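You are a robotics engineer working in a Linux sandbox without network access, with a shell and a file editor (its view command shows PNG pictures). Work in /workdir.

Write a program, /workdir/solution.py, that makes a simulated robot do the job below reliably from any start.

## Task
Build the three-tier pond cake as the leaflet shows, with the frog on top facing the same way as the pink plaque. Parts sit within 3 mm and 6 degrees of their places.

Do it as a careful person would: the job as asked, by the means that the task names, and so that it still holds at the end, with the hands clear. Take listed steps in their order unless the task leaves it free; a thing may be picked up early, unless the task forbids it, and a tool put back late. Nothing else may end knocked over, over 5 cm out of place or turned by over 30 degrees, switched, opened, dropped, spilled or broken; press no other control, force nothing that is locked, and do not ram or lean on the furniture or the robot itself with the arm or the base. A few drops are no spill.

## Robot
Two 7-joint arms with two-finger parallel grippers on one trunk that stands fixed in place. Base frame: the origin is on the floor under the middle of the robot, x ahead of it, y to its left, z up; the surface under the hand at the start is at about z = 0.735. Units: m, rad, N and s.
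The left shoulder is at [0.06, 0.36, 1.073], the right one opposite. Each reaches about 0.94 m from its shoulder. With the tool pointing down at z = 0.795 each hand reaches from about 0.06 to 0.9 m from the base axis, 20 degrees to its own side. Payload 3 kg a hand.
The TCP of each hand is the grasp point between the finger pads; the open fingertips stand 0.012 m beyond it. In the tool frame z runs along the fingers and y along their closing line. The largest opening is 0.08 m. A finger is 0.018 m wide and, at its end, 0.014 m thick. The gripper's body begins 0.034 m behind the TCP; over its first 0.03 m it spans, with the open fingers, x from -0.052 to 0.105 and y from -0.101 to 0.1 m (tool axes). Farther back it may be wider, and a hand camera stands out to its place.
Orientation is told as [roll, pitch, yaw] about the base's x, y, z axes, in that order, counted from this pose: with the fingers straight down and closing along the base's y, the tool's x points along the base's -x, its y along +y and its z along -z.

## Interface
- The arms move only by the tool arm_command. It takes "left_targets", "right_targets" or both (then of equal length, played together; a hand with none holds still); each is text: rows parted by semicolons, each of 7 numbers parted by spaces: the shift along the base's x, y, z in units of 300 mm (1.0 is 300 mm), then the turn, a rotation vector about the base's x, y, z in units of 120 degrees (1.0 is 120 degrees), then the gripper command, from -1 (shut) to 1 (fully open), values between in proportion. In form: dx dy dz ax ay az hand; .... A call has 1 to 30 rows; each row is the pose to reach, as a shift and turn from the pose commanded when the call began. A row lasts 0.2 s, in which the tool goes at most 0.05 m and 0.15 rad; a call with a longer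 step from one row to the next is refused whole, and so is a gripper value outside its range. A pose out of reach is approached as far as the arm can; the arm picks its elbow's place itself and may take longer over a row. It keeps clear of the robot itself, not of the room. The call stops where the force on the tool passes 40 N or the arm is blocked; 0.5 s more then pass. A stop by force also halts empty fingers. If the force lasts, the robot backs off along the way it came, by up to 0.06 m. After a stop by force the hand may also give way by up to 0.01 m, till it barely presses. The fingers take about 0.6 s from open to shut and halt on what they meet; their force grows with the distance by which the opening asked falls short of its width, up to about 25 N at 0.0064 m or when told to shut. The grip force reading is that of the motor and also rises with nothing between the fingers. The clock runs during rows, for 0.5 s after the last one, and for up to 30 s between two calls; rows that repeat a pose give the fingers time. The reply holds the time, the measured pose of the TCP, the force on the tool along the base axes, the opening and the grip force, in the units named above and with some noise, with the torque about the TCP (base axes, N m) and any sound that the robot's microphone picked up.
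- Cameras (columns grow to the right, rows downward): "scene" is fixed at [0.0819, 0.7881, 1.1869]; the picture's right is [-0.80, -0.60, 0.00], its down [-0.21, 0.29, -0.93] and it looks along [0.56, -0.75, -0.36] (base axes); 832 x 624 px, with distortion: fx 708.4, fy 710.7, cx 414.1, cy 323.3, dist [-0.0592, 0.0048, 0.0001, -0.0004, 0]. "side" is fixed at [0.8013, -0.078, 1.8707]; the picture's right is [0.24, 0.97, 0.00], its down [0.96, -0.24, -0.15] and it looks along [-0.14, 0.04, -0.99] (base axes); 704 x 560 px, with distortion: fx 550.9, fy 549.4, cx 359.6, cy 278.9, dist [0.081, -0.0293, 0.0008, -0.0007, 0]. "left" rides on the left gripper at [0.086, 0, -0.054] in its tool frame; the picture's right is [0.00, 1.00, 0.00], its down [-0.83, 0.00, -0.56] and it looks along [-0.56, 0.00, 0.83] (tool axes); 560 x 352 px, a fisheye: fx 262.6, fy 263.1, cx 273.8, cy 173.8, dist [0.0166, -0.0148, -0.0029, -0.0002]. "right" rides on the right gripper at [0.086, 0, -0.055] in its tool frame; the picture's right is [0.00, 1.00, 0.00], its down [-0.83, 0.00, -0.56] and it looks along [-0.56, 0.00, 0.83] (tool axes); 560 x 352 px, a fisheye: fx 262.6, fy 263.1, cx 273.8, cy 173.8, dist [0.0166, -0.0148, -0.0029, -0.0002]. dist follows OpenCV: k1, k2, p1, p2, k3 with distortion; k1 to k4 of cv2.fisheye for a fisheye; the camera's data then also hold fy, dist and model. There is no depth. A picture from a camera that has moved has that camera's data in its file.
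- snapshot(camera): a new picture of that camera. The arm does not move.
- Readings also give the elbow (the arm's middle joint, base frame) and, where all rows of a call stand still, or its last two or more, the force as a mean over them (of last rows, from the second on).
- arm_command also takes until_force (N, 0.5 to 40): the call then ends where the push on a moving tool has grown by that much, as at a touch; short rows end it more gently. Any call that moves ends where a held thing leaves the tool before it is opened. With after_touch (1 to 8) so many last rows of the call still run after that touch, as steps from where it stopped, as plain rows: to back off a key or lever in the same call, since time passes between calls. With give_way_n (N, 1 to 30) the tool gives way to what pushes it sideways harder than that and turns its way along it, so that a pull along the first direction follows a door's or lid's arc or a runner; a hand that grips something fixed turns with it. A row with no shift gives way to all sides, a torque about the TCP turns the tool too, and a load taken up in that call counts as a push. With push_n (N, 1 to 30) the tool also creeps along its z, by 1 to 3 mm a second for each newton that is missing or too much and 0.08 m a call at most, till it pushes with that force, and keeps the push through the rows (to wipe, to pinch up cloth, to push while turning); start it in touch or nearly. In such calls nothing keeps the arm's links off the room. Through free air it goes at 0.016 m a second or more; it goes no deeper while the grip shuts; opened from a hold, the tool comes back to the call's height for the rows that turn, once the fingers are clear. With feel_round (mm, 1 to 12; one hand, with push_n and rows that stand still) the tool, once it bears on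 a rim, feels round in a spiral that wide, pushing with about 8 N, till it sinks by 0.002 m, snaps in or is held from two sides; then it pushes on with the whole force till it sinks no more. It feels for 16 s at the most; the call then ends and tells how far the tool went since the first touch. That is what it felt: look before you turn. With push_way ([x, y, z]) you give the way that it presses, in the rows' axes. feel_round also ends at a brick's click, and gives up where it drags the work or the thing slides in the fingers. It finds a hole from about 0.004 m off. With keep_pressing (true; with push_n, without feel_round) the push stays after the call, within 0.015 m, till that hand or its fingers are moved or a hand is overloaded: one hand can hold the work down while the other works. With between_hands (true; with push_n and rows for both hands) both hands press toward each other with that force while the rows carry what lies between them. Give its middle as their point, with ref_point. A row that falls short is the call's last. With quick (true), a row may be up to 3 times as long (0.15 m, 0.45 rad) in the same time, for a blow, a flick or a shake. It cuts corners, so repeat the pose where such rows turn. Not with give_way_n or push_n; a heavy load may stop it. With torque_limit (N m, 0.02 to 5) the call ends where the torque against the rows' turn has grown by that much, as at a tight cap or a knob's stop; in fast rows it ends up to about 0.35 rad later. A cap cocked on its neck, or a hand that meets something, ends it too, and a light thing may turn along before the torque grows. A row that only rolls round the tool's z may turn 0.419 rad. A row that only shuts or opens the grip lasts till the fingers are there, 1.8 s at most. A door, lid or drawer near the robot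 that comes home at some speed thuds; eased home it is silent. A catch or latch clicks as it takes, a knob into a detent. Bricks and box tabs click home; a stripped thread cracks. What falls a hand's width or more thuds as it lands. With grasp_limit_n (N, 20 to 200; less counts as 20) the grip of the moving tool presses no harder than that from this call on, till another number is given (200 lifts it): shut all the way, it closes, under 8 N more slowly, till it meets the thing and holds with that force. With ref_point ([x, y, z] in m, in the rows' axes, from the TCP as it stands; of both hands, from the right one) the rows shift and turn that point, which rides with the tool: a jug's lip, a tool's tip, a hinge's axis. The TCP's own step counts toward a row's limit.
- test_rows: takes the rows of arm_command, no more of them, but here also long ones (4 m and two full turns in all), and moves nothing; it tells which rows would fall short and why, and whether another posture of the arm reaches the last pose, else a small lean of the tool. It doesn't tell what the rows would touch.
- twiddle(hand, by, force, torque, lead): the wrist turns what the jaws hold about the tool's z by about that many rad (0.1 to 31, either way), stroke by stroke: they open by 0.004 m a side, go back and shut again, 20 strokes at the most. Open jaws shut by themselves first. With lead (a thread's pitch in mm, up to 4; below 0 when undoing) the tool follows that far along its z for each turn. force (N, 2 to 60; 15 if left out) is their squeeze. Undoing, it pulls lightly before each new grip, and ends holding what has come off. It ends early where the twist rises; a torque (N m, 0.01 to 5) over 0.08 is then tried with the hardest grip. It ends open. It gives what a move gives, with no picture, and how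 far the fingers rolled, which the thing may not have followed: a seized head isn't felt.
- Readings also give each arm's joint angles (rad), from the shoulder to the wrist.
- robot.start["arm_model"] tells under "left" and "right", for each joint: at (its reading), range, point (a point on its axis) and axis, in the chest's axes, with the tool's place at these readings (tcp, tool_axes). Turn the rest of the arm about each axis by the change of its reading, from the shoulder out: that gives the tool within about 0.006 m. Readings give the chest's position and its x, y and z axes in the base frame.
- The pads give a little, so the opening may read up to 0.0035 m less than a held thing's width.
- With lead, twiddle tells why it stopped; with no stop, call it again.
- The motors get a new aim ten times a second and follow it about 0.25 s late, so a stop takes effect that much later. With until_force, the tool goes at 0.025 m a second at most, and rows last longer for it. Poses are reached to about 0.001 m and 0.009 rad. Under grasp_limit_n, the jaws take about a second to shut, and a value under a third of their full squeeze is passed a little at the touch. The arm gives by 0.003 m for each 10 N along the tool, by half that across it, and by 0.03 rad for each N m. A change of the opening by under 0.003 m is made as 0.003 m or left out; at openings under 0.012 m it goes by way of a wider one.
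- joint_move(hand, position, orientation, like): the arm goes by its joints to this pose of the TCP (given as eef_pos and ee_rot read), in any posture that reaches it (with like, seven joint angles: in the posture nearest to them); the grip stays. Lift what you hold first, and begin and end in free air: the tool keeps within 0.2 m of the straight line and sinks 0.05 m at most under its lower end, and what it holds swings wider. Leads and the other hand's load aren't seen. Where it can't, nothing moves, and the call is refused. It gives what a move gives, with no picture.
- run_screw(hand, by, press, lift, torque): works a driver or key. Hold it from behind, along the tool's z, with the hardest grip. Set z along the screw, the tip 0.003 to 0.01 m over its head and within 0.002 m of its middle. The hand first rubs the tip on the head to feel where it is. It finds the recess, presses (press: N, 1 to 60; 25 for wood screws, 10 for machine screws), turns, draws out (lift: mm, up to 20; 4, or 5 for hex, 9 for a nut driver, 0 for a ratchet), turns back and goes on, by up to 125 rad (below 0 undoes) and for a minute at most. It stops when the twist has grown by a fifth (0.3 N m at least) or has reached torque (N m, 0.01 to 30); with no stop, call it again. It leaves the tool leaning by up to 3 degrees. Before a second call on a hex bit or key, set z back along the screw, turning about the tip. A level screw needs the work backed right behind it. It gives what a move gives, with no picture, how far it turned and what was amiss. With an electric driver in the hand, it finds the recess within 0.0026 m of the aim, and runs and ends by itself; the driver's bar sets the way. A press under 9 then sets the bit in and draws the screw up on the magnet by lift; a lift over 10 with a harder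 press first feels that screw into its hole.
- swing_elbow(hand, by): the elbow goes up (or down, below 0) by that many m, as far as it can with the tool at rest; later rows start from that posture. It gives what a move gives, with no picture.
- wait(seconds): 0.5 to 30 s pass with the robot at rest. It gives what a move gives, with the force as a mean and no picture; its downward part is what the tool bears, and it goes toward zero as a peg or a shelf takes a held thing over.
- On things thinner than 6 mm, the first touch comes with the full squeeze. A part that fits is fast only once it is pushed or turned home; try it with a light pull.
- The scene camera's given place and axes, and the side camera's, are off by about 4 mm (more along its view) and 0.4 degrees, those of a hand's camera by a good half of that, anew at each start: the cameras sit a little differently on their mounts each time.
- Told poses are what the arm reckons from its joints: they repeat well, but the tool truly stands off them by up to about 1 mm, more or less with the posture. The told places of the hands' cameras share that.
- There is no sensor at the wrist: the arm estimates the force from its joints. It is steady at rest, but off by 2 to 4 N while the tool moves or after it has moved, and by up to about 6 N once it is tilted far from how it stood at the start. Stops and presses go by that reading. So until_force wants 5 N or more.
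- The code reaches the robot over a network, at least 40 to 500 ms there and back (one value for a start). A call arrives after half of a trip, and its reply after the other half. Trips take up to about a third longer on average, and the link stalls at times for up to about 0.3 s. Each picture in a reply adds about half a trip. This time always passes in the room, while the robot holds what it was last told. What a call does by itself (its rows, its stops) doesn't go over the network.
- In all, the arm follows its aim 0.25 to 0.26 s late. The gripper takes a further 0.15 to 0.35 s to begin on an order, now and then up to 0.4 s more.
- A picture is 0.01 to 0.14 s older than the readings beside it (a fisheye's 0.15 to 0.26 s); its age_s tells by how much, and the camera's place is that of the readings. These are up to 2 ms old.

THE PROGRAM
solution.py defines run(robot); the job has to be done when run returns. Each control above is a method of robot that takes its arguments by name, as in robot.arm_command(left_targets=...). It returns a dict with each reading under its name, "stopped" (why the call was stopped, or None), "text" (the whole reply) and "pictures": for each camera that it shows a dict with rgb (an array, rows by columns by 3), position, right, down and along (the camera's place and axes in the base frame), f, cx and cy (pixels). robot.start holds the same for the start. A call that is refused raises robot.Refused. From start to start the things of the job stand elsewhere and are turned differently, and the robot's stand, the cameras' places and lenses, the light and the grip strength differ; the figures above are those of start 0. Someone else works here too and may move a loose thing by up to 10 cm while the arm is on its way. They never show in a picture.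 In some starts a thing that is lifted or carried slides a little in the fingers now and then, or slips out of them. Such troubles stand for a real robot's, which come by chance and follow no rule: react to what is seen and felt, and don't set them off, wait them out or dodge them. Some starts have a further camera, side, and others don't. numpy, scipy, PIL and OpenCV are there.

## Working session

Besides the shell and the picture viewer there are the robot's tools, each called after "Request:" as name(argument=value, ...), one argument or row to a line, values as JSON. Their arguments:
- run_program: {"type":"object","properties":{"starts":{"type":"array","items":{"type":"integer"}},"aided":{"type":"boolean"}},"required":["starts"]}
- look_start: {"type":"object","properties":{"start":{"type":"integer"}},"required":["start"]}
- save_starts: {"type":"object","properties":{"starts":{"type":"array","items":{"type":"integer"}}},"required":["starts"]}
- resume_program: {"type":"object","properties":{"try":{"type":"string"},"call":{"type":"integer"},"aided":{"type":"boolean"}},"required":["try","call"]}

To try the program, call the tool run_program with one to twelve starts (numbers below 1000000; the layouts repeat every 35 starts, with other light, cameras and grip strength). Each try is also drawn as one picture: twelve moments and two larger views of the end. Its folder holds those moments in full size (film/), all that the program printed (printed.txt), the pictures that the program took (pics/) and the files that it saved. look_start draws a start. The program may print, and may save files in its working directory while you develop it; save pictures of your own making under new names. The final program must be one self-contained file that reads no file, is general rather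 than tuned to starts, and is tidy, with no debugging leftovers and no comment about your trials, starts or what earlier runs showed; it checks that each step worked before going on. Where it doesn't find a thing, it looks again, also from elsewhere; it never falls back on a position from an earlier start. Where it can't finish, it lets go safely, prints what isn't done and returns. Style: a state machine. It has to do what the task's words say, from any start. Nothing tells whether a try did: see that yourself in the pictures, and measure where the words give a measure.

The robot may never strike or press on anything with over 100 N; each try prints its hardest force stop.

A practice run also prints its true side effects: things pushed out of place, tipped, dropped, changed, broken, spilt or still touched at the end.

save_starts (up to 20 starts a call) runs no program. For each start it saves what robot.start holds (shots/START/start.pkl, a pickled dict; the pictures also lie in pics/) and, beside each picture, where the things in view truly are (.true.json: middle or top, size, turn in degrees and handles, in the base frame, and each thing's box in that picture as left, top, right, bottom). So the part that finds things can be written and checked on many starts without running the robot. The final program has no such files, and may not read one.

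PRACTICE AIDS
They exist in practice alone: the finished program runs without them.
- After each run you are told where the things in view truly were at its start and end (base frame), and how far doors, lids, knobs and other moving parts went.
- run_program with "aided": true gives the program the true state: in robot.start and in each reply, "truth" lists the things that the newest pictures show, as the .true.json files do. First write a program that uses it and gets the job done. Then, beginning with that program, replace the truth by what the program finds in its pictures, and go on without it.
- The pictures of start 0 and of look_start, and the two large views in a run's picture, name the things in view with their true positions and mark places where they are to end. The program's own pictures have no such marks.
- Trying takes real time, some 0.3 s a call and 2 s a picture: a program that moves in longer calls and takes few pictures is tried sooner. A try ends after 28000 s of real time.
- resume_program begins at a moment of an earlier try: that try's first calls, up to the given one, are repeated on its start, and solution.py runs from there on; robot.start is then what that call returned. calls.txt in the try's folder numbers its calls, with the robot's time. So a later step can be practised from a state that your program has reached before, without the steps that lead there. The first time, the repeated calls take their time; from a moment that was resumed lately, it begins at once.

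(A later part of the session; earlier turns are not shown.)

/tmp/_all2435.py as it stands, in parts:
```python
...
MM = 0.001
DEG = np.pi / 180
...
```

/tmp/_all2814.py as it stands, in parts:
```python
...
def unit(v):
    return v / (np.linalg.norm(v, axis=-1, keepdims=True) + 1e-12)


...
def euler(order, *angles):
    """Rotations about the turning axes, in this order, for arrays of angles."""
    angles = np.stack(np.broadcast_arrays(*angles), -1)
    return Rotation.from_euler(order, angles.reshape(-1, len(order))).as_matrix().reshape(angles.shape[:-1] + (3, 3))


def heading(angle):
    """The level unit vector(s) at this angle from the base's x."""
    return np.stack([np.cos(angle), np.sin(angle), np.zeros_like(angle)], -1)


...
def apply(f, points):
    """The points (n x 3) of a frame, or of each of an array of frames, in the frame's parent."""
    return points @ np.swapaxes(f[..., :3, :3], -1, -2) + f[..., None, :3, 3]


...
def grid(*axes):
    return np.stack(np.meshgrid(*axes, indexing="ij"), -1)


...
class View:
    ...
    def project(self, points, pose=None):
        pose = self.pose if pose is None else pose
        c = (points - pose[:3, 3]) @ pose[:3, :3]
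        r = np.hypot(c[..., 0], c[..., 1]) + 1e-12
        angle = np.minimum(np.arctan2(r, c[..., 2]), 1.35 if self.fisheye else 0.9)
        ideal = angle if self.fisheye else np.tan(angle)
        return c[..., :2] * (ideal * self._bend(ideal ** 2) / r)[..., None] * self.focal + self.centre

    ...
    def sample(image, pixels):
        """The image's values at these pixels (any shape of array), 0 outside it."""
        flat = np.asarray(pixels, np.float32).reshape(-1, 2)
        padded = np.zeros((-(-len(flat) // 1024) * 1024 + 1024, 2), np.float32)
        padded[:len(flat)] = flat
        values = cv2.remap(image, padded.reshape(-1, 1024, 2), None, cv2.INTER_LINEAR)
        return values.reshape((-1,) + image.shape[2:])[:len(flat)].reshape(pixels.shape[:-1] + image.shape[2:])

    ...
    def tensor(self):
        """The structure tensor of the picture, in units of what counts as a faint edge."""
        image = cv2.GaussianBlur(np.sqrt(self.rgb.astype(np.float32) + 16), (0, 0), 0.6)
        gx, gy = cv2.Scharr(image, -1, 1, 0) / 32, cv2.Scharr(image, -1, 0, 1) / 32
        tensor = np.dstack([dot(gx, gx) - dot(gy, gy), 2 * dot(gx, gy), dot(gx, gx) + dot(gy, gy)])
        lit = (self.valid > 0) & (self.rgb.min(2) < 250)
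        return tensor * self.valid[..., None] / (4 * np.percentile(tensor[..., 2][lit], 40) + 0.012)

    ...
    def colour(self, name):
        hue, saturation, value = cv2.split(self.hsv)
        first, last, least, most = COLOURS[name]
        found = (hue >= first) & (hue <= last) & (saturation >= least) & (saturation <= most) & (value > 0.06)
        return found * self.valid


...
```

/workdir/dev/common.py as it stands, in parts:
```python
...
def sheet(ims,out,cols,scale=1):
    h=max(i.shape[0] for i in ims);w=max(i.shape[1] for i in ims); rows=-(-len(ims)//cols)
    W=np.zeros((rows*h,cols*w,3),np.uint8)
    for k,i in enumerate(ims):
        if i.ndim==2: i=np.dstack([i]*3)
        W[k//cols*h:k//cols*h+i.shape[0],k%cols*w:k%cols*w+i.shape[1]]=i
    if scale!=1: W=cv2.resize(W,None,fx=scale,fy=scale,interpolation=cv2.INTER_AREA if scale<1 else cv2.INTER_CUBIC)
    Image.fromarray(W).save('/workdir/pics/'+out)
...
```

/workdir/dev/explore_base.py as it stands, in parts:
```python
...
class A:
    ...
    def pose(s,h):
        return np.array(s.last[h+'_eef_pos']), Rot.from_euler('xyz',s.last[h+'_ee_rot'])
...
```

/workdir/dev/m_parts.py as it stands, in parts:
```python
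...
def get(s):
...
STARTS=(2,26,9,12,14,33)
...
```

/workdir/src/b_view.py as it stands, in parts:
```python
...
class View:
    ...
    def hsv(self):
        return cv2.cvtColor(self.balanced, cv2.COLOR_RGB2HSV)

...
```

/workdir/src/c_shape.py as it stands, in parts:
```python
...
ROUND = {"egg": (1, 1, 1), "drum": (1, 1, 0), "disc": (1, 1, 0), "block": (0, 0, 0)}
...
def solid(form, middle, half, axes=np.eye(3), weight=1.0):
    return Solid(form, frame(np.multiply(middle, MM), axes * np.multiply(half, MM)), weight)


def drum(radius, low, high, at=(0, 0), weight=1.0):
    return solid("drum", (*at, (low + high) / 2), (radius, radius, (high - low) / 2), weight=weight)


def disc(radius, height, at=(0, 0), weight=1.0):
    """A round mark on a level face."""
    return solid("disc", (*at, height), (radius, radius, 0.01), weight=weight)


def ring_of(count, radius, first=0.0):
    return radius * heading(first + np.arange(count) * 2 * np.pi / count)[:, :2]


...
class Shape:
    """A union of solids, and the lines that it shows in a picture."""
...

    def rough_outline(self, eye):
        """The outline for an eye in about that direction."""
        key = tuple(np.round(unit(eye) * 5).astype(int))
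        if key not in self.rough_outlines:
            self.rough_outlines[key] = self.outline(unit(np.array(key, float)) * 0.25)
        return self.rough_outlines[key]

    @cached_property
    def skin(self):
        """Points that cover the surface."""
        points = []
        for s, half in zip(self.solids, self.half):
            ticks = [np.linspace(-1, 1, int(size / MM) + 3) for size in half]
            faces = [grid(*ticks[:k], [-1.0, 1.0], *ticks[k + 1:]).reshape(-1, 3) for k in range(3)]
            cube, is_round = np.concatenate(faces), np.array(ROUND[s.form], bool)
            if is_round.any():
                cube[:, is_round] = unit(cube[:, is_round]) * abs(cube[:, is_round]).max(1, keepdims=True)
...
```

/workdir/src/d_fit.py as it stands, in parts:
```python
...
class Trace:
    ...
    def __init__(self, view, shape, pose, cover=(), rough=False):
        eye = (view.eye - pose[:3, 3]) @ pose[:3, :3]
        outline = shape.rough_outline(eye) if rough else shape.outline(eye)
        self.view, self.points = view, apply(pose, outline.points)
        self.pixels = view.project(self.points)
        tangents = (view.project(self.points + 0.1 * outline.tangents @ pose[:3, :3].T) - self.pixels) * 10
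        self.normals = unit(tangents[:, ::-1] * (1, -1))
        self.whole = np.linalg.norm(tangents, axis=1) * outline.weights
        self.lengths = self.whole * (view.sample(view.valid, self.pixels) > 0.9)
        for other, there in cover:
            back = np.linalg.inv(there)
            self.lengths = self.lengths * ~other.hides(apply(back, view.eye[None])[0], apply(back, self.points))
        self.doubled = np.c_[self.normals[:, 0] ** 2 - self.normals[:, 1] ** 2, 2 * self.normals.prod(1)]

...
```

View /workdir/pics/o.png

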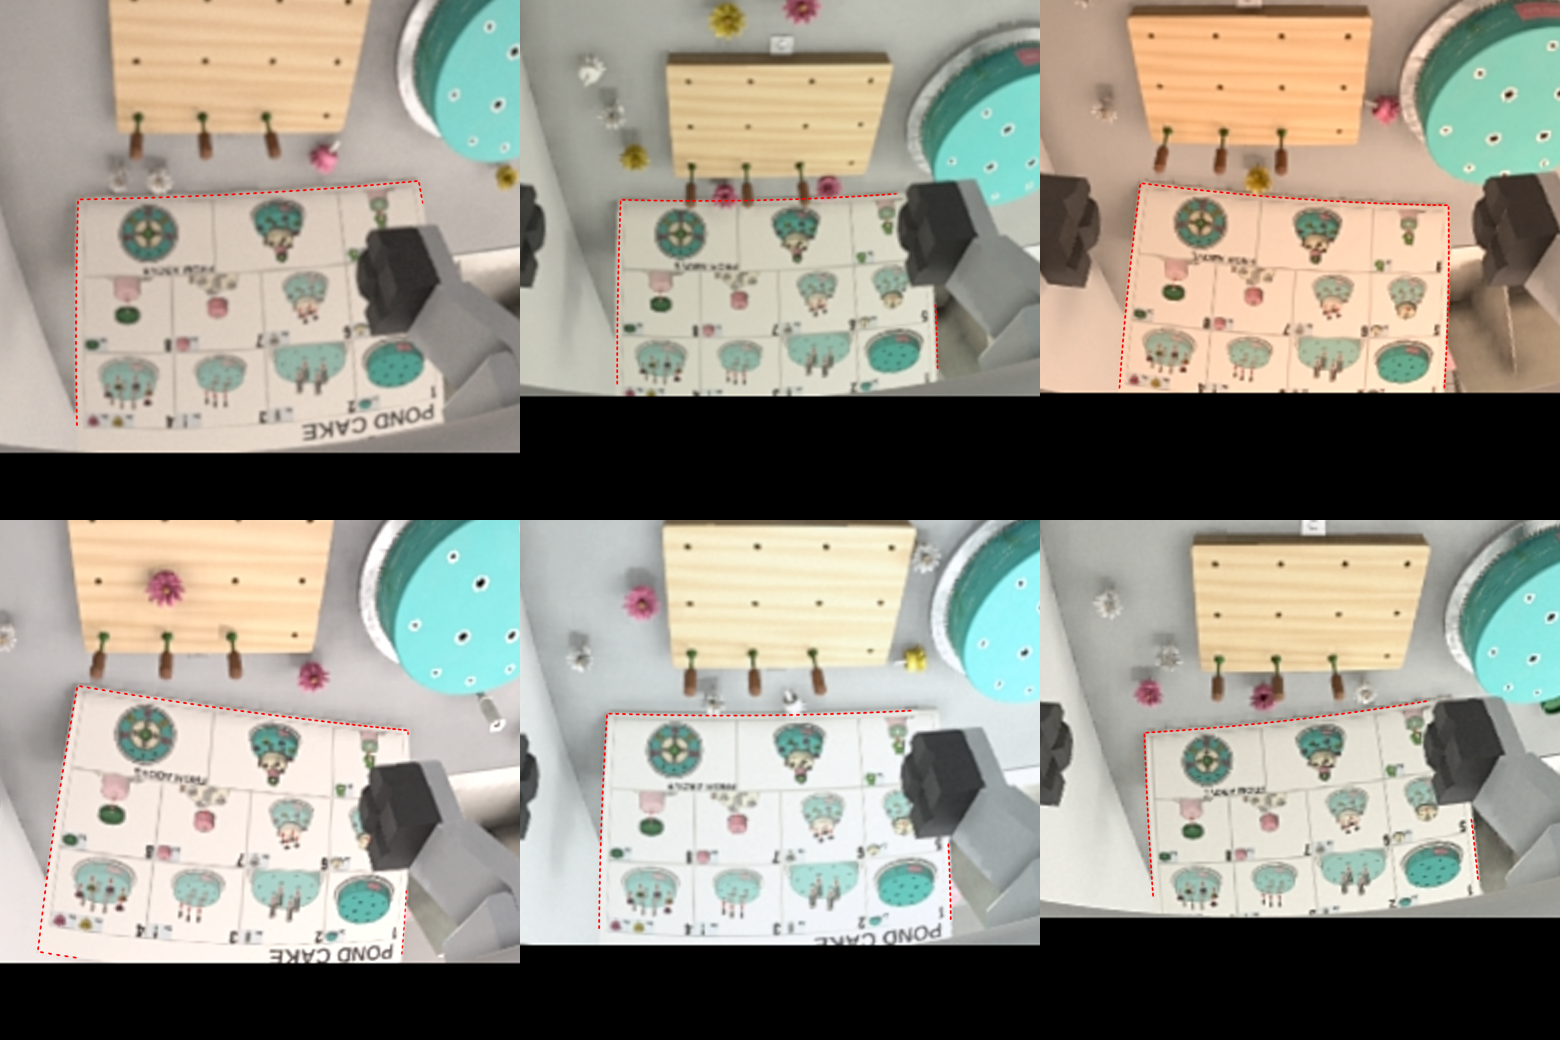

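```bash
cd /workdir; python - <<'E'
import re
p='src/c_shape.py'; s=open(p).read()
old=s[s.index("    @cached_property\n    def skin"):]
new='''    def surface(self, spacing):
        """Points that cover the surface."""
        points = []
        for s, half in zip(self.solids, self.half):
            ticks = [np.linspace(-1, 1, int(2 * size / spacing) + 2 + is_round)
                     for size, is_round in zip(half, ROUND[s.form])]
            faces = [grid(*ticks[:k], [-1.0, 1.0], *ticks[k + 1:]).reshape(-1, 3) for k in range(3)]
            cube, is_round = np.unique(np.concatenate(faces), axis=0), np.array(ROUND[s.form], bool)
            if is_round.any():
                cube[:, is_round] = unit(cube[:, is_round]) * abs(cube[:, is_round]).max(1, keepdims=True)
            points.append(apply(s.map, cube))
        return np.concatenate(points)

    @cached_property
    def skin(self):
        return self.surface(2 * MM)

    @cached_property
    def hull(self):
        """Fewer points on the surface."""
        points = self.surface(6 * MM)
        return points[np.unique(np.round(points / (5 * MM)), axis=0, return_index=True)[1]]

    @cached_property
    def ball(self):
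        """The middle and the radius of a ball round the shape."""
        middle = (self.hull.min(0) + self.hull.max(0)) / 2
        return middle, np.linalg.norm(self.hull - middle, axis=1).max() + 3 * MM
'''
s=s.replace(old,new)
s=s.replace('''def disc(radius,''','''def block(x, y, z, weight=1.0):
    """A block from its ranges along the axes."""
    return solid("block", np.mean([x, y, z], 1), np.ptp([x, y, z], axis=1) / 2, weight=weight)


def disc(radius,''')
open(p,'w').write(s)
p='src/d_fit.py'; s=open(p).read()
s=s.replace('''        for other, there in cover:
            back = np.linalg.inv(there)
            self.lengths = self.lengths * ~other.hides(apply(back, view.eye[None])[0], apply(back, self.points))
''','''        for other in cover:
            self.lengths = self.lengths * ~other.hides(view.eye, self.points)
''')
open(p,'w').write(s)
E
cat > src/e_parts.py <<'E'


# ---------------------------------------------------------------- the parts (in millimetres, z from the foot, x to the front)

def sleeves(places, height, outer, inner):
    return [mark for at in places for mark in (disc(outer, height, at), disc(inner, height - 1, at, 0.5))]


def egg_pair(x, y, z, half):
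    return [solid("egg", (x, side * y, z), half) for side in (1, -1)]


def lily_shape(scale):
    petals = [solid("egg", (*(radius * scale * heading(angle))[:2], height - 3 * (1 - scale)),
                    (8.8 * scale, 3.4 * scale, 1.1), euler("ZY", angle, -rise * DEG))
              for count, first, radius, height, rise in ((10, 0, 11.4, 26.3, 32), (8, 0, 8.2, 28.8, 54), (6, 17, 4.6, 29.4, 73))
              for angle in (first + np.arange(count) * 360 / count) * DEG]
    return Shape([drum(2.25, 0, 15), drum(12.7 * scale, 15, 22, weight=0.7),
                  solid("egg", (0, 0, 29.4), np.array([3.3, 3.3, 2.3]) * scale)] + petals)


def outer_holes(*angles):
    return 88 * heading(np.array(angles) * DEG)[:, :2]


PILLAR_HOLES = ring_of(4, 42.5, 45 * DEG)
TIER_HOLES = ring_of(4, 42)
RACK_HOLES = grid([-64, 0, 64], [-96, -32, 32, 96]).reshape(-1, 2)
PILLAR_RACK_HOLES = grid([-105], [480, 536, 592, 648]).reshape(-1, 2)
RACK_HEIGHT = 21
LEAFLET_LEAN = euler("Y", 30 * DEG)


@dataclass(eq=False)
class Kind:
    """A kind of thing. The lengths are in metres."""
    name: str
    shape: Shape
    least: float             # the quality of a fit from which it counts as seen
    colour: str = ""
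    width: float = 0.0       # of its body, where it is gripped
    body: tuple = (0, 0)     # from where to where along its axis it is that wide
    grip: float = 0.0        # the TCP's place on its axis
    pin: float = 0.0         # how far it sinks into its seat
    repeat: float = 0.0      # the turn about its axis after which it looks the same; 0 where it is round
    keyed: bool = False      # whether its turn matters at its seat
    topples: bool = True


CAKE = Kind("large cake", Shape(
    [drum(126, 0, 8, weight=0.3), drum(108.9, 8, 69.6, weight=0.3), drum(104, 8, 70.5, weight=0)]
    + sleeves(PILLAR_HOLES, 71.7, 8.1, 4.8)
    + sleeves(outer_holes(0, 50, -50, 100, -100, 148, -148, 180), 71.7, 5.6, 2.4)), 0.4, "teal")
RACKS = Kind("racks", Shape(
    [block((-86, 86), (-118, 118), (0, 20)), block((-123, -87), (459, 669), (0, 20))]
    + [disc(3.1, 20.1, at) for at in RACK_HOLES] + [disc(5.2, 20.1, at) for at in PILLAR_RACK_HOLES]), 0.4)
LEAFLET = Kind("leaflet", Shape(
    [solid("block", LEAFLET_LEAN @ (0, 0, 149) + (0, 0, 2.8), (0.3, 210, 149), LEAFLET_LEAN)]), 0.45)

PILLAR = Kind("pillar", Shape(
    [drum(4.2, 0, 15), drum(10.3, 15, 18, weight=0.6), drum(9, 18, 58, weight=0.6), drum(10, 58, 59.5, weight=0),
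     disc(10.3, 61), disc(5.5, 61, weight=0.4), disc(4.2, 59.6)]),
    0.3, "white", 0.020, (0.015, 0.061), 0.045, 0.015)
BULRUSH = Kind("bulrush", Shape(
    [drum(2.2, 0, 15, weight=0.5), drum(6, 15, 15.6), drum(2, 15.6, 45.5), drum(6.3, 45.5, 72.4),
     drum(2.9, 41.6, 76.4, weight=0.5)]),
    0.3, "brown", 0.013, (0.042, 0.076), 0.061, 0.015)
PINK_LILY = Kind("pink lily", lily_shape(1), 0.2, "pink", 0.027, (0.015, 0.039), 0.032, 0.015, 180 * DEG)
YELLOW_LILY = Kind("yellow lily", PINK_LILY.shape, 0.2, "yellow", 0.027, (0.015, 0.039), 0.032, 0.015, 180 * DEG)
WHITE_LILY = Kind("white lily", lily_shape(0.81), 0.14, "white", 0.022, (0.015, 0.037), 0.032, 0.015, 180 * DEG)
MIDDLE_TIER = Kind("middle tier", Shape(
    [drum(65.7, 10, 14.6, weight=0.3), drum(58.3, 14.6, 56, weight=0.5), drum(11.1, 56, 90), drum(4.7, 90, 103.6)]
    + [drum(4.2, 0, 10, at, 0) for at in PILLAR_HOLES] + sleeves(TIER_HOLES, 57.4, 5.4, 2.4)),
    0.3, "white", 0.022, (0.057, 0.090), 0.080, 0.010, 90 * DEG, keyed=True, topples=False)
SMALL_TIER = Kind("small tier", Shape([drum(27.5, 0, 4, weight=0.3), drum(25.7, 4, 35.6), drum(3.6, 35.6, 51)]),
                  0.3, "pink", 0.055, (0, 0.036), 0.025, 0.015)
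LILY_PAD = Kind("lily pad", Shape(
    [drum(24, 0, 2.5, weight=0), disc(25.2, 0, weight=0.5), disc(26, 14, weight=0.7), disc(24.1, 15, weight=0.7),
     disc(23.9, 3, weight=0.5), disc(4.6, 3.2)]),
    0.4, "green", 0.053, (0, 0.015), 0.015, 0.015)
FROG = Kind("frog", Shape(
    [solid("egg", (-0.3, 0, 9.8), (13.1, 13.8, 12.2)), solid("egg", (3.6, 0, 25.3), (11.6, 13.3, 7.6)),
     solid("egg", (11.3, 0, 10), (1.4, 8.4, 8.3))]
    + egg_pair(-1.5, 13.3, 5.8, (9.4, 4.6, 6.8)) + egg_pair(13.3, 11, 0.9, (4.4, 3.3, 2.8))
    + egg_pair(4.4, 7.4, 33.4, [4.7] * 3) + egg_pair(6.2, 7.4, 34, [3.9] * 3) + egg_pair(9, 7.4, 34.3, [1.7] * 3)),
    0.3, "green", 0.029, (0, 0.038), 0.030, 0.012, 360 * DEG, keyed=True)

# The leaflet: the step, the part, what it is set on, its places on the cake and the height of its foot.
STEPS = (
    (2, PILLAR, CAKE, PILLAR_HOLES, 56),
    (3, BULRUSH, CAKE, outer_holes(148, 180, -148), 56),
    (4, PINK_LILY, CAKE, outer_holes(0, 100, -100), 56),
    (4, YELLOW_LILY, CAKE, outer_holes(50, -50), 56),
    (5, MIDDLE_TIER, CAKE, [(0, 0)], 107),
    (6, WHITE_LILY, MIDDLE_TIER, TIER_HOLES, 149),
    (7, SMALL_TIER, MIDDLE_TIER, [(0, 0)], 197),
    (8, LILY_PAD, SMALL_TIER, [(0, 0)], 233),
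    (9, FROG, LILY_PAD, [(0, 0)], 236),
)


@dataclass(eq=False)
class Thing:
    kind: Kind
    pose: np.ndarray

    @property
    def middle(self):
        """The middle of its body."""
        return self.pose[:3, 3] + self.pose[:3, 2] * np.mean(self.kind.body)

    @property
    def upright(self):
        return self.pose[2, 2] > 0.7

    @property
    def lying(self):
        return abs(self.pose[2, 2]) <= 0.7

    def hides(self, eye, points):
        """Which of the points lie behind it, seen from the eye."""
        local = apply(np.linalg.inv(self.pose), np.vstack([eye, points]))
        eye, points = local[0], local[1:]
        middle, radius = self.kind.shape.ball
        hidden = np.linalg.norm(np.cross(unit(points - eye), middle - eye), axis=1) < radius
        if hidden.any():
            hidden[hidden] = self.kind.shape.hides(eye, points[hidden])
        return hidden


@dataclass(eq=False)
class Seat:
    """A place on the cake, and the part that has been seen to sit there."""
    step: int
    kind: Kind
    carrier: Kind
    place: np.ndarray
    part: Thing = None
E
cat > dev/t_bal.py <<'E'
from m_parts import *
ims=[]
for s in STARTS:
    V=get(s)[0]
    for v in [v for v in V if v.tag[0]=='survey'][3:5]:
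        im=(np.clip(v.balanced,0,1)*255).astype(np.uint8)
        m=np.zeros_like(im)
        for n,c in dict(teal=(0,200,200),yellow=(255,255,0),pink=(255,0,200),green=(0,255,0),brown=(160,60,0)).items(): m[v.colour(n)>0]=c
        busy=cv2.GaussianBlur(v.tensor[...,2]/(v.tensor[...,2]+1),(0,0),3)
        m=np.where(m.any(2,keepdims=True),m,(np.clip(busy*1.4,0,1)*255*(v.hsv[...,1]<0.25)).astype(np.uint8)[...,None])
        ims+=[im,m]
sheet(ims,'o.png',4,0.7)
E
cd dev; python t_bal.py
```

```text
(no output)
```

View /workdir/pics/o.png

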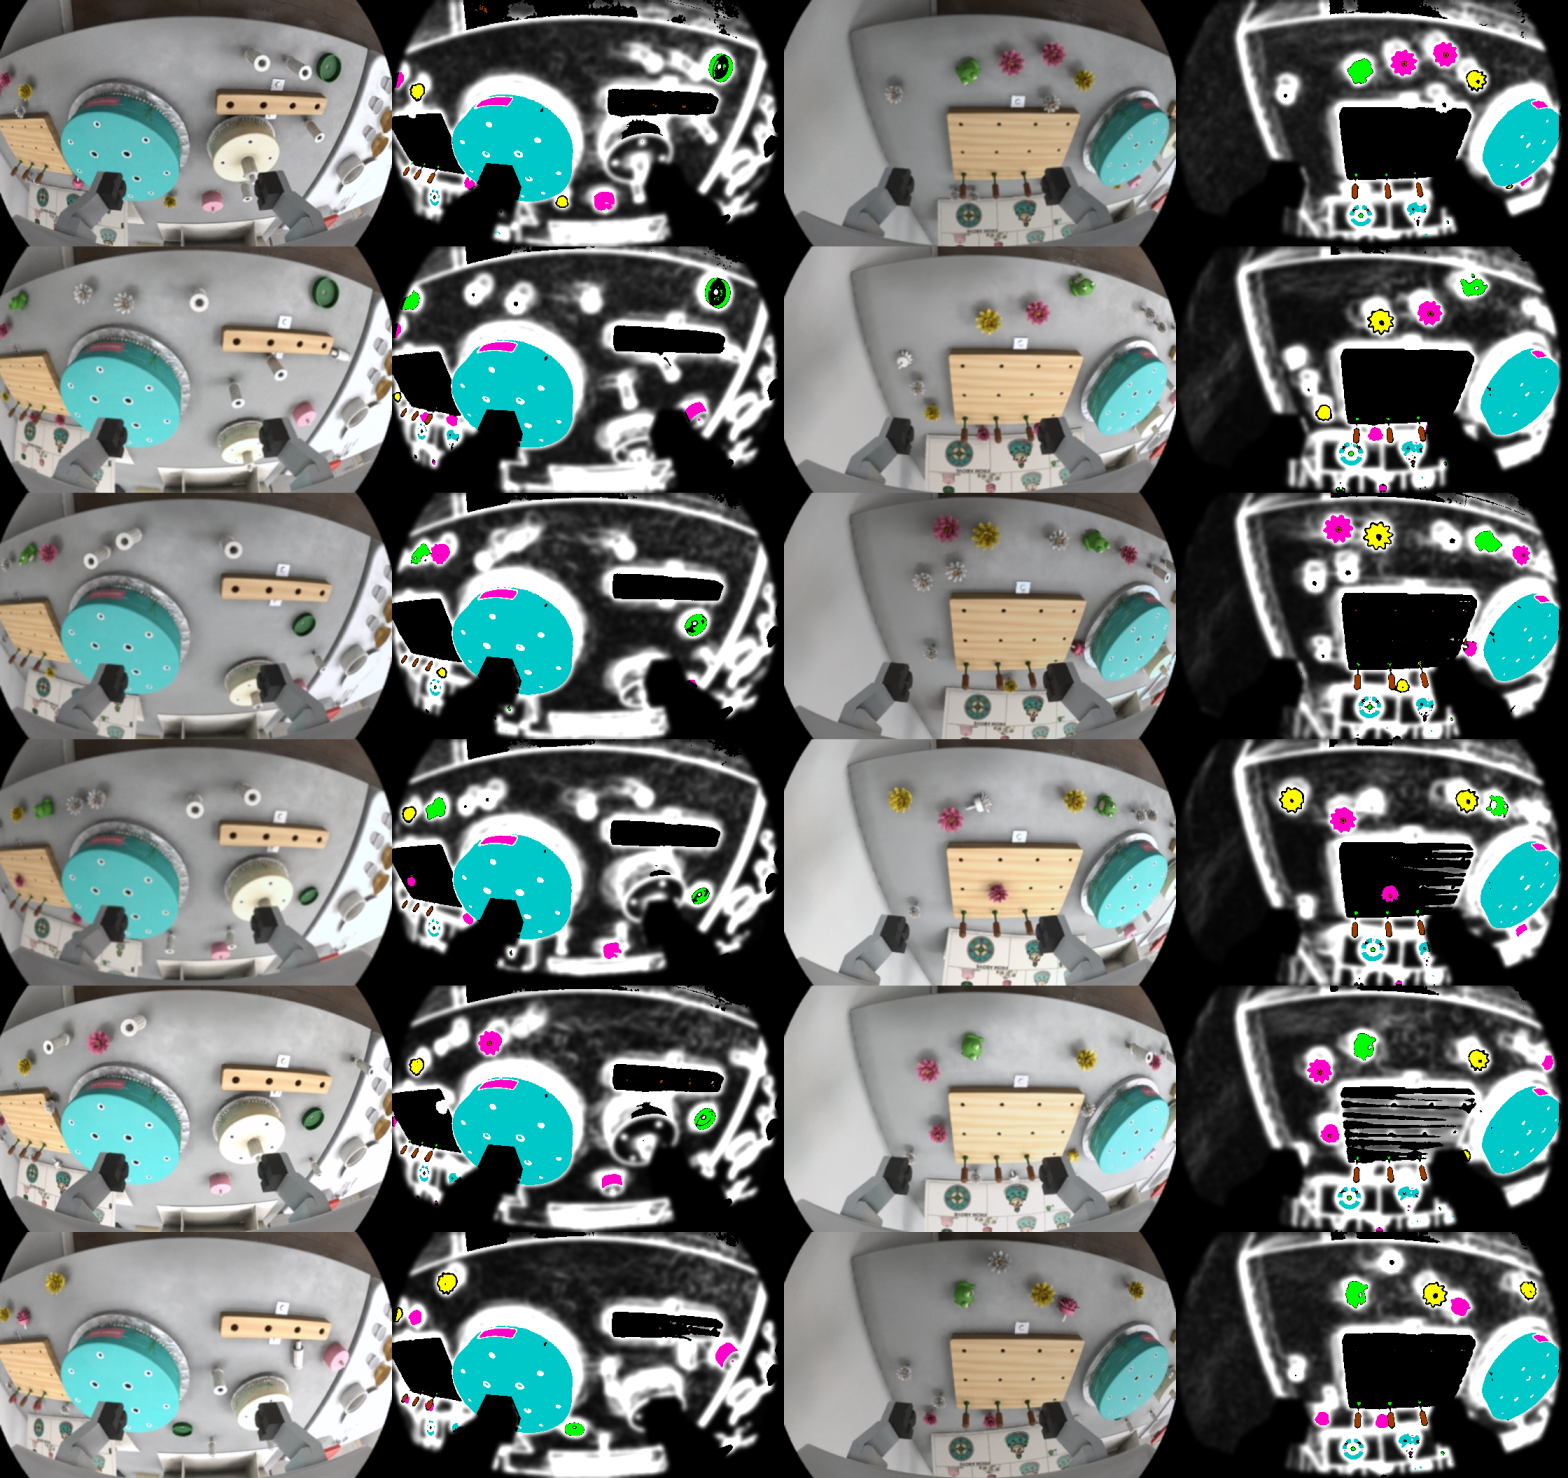

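```bash
cd /workdir/dev; cat > t_room.py <<'E'
from m_parts import *
ims=[]
R={2:(584.6,-263.6),14:(636.3,-263.7),9:(685.5,-362.7),26:(734.2,-263.5)}
for s,r in R.items():
    V=[v for v in get(s)[0] if v.tag[0] in('survey','overview')]
    P=grid(np.arange(0.55,-0.32,-0.0017)+r[0]/1000,np.arange(0.9,-0.4,-0.0017)+r[1]/1000,[0.735])[:,:,0]
    best=np.full(P.shape[:2],9.);im=np.zeros(P.shape[:2]+(3,),np.uint8)
    for v in V:
        u=v.project(P); ok=v.sample(v.valid,u)>0.9; d=np.linalg.norm(P[...,:2]-v.eye[:2],axis=-1)+(~ok)*10
        m=d<best; best[m]=d[m]; im[m]=(np.clip(v.sample(v.balanced,u),0,1)**0.8*255)[m]
    for x in (-235,300,350): cv2.line(im,(0,int((550-x)/1.7)),(2000,int((550-x)/1.7)),(255,0,0),1)
    for y in (-290,770): cv2.line(im,(int((900-y)/1.7),0),(int((900-y)/1.7),2000),(255,0,0),1)
    ims.append(im)
sheet(ims,'o.png',2)
E
python t_room.py
```

```text
(no output)
```

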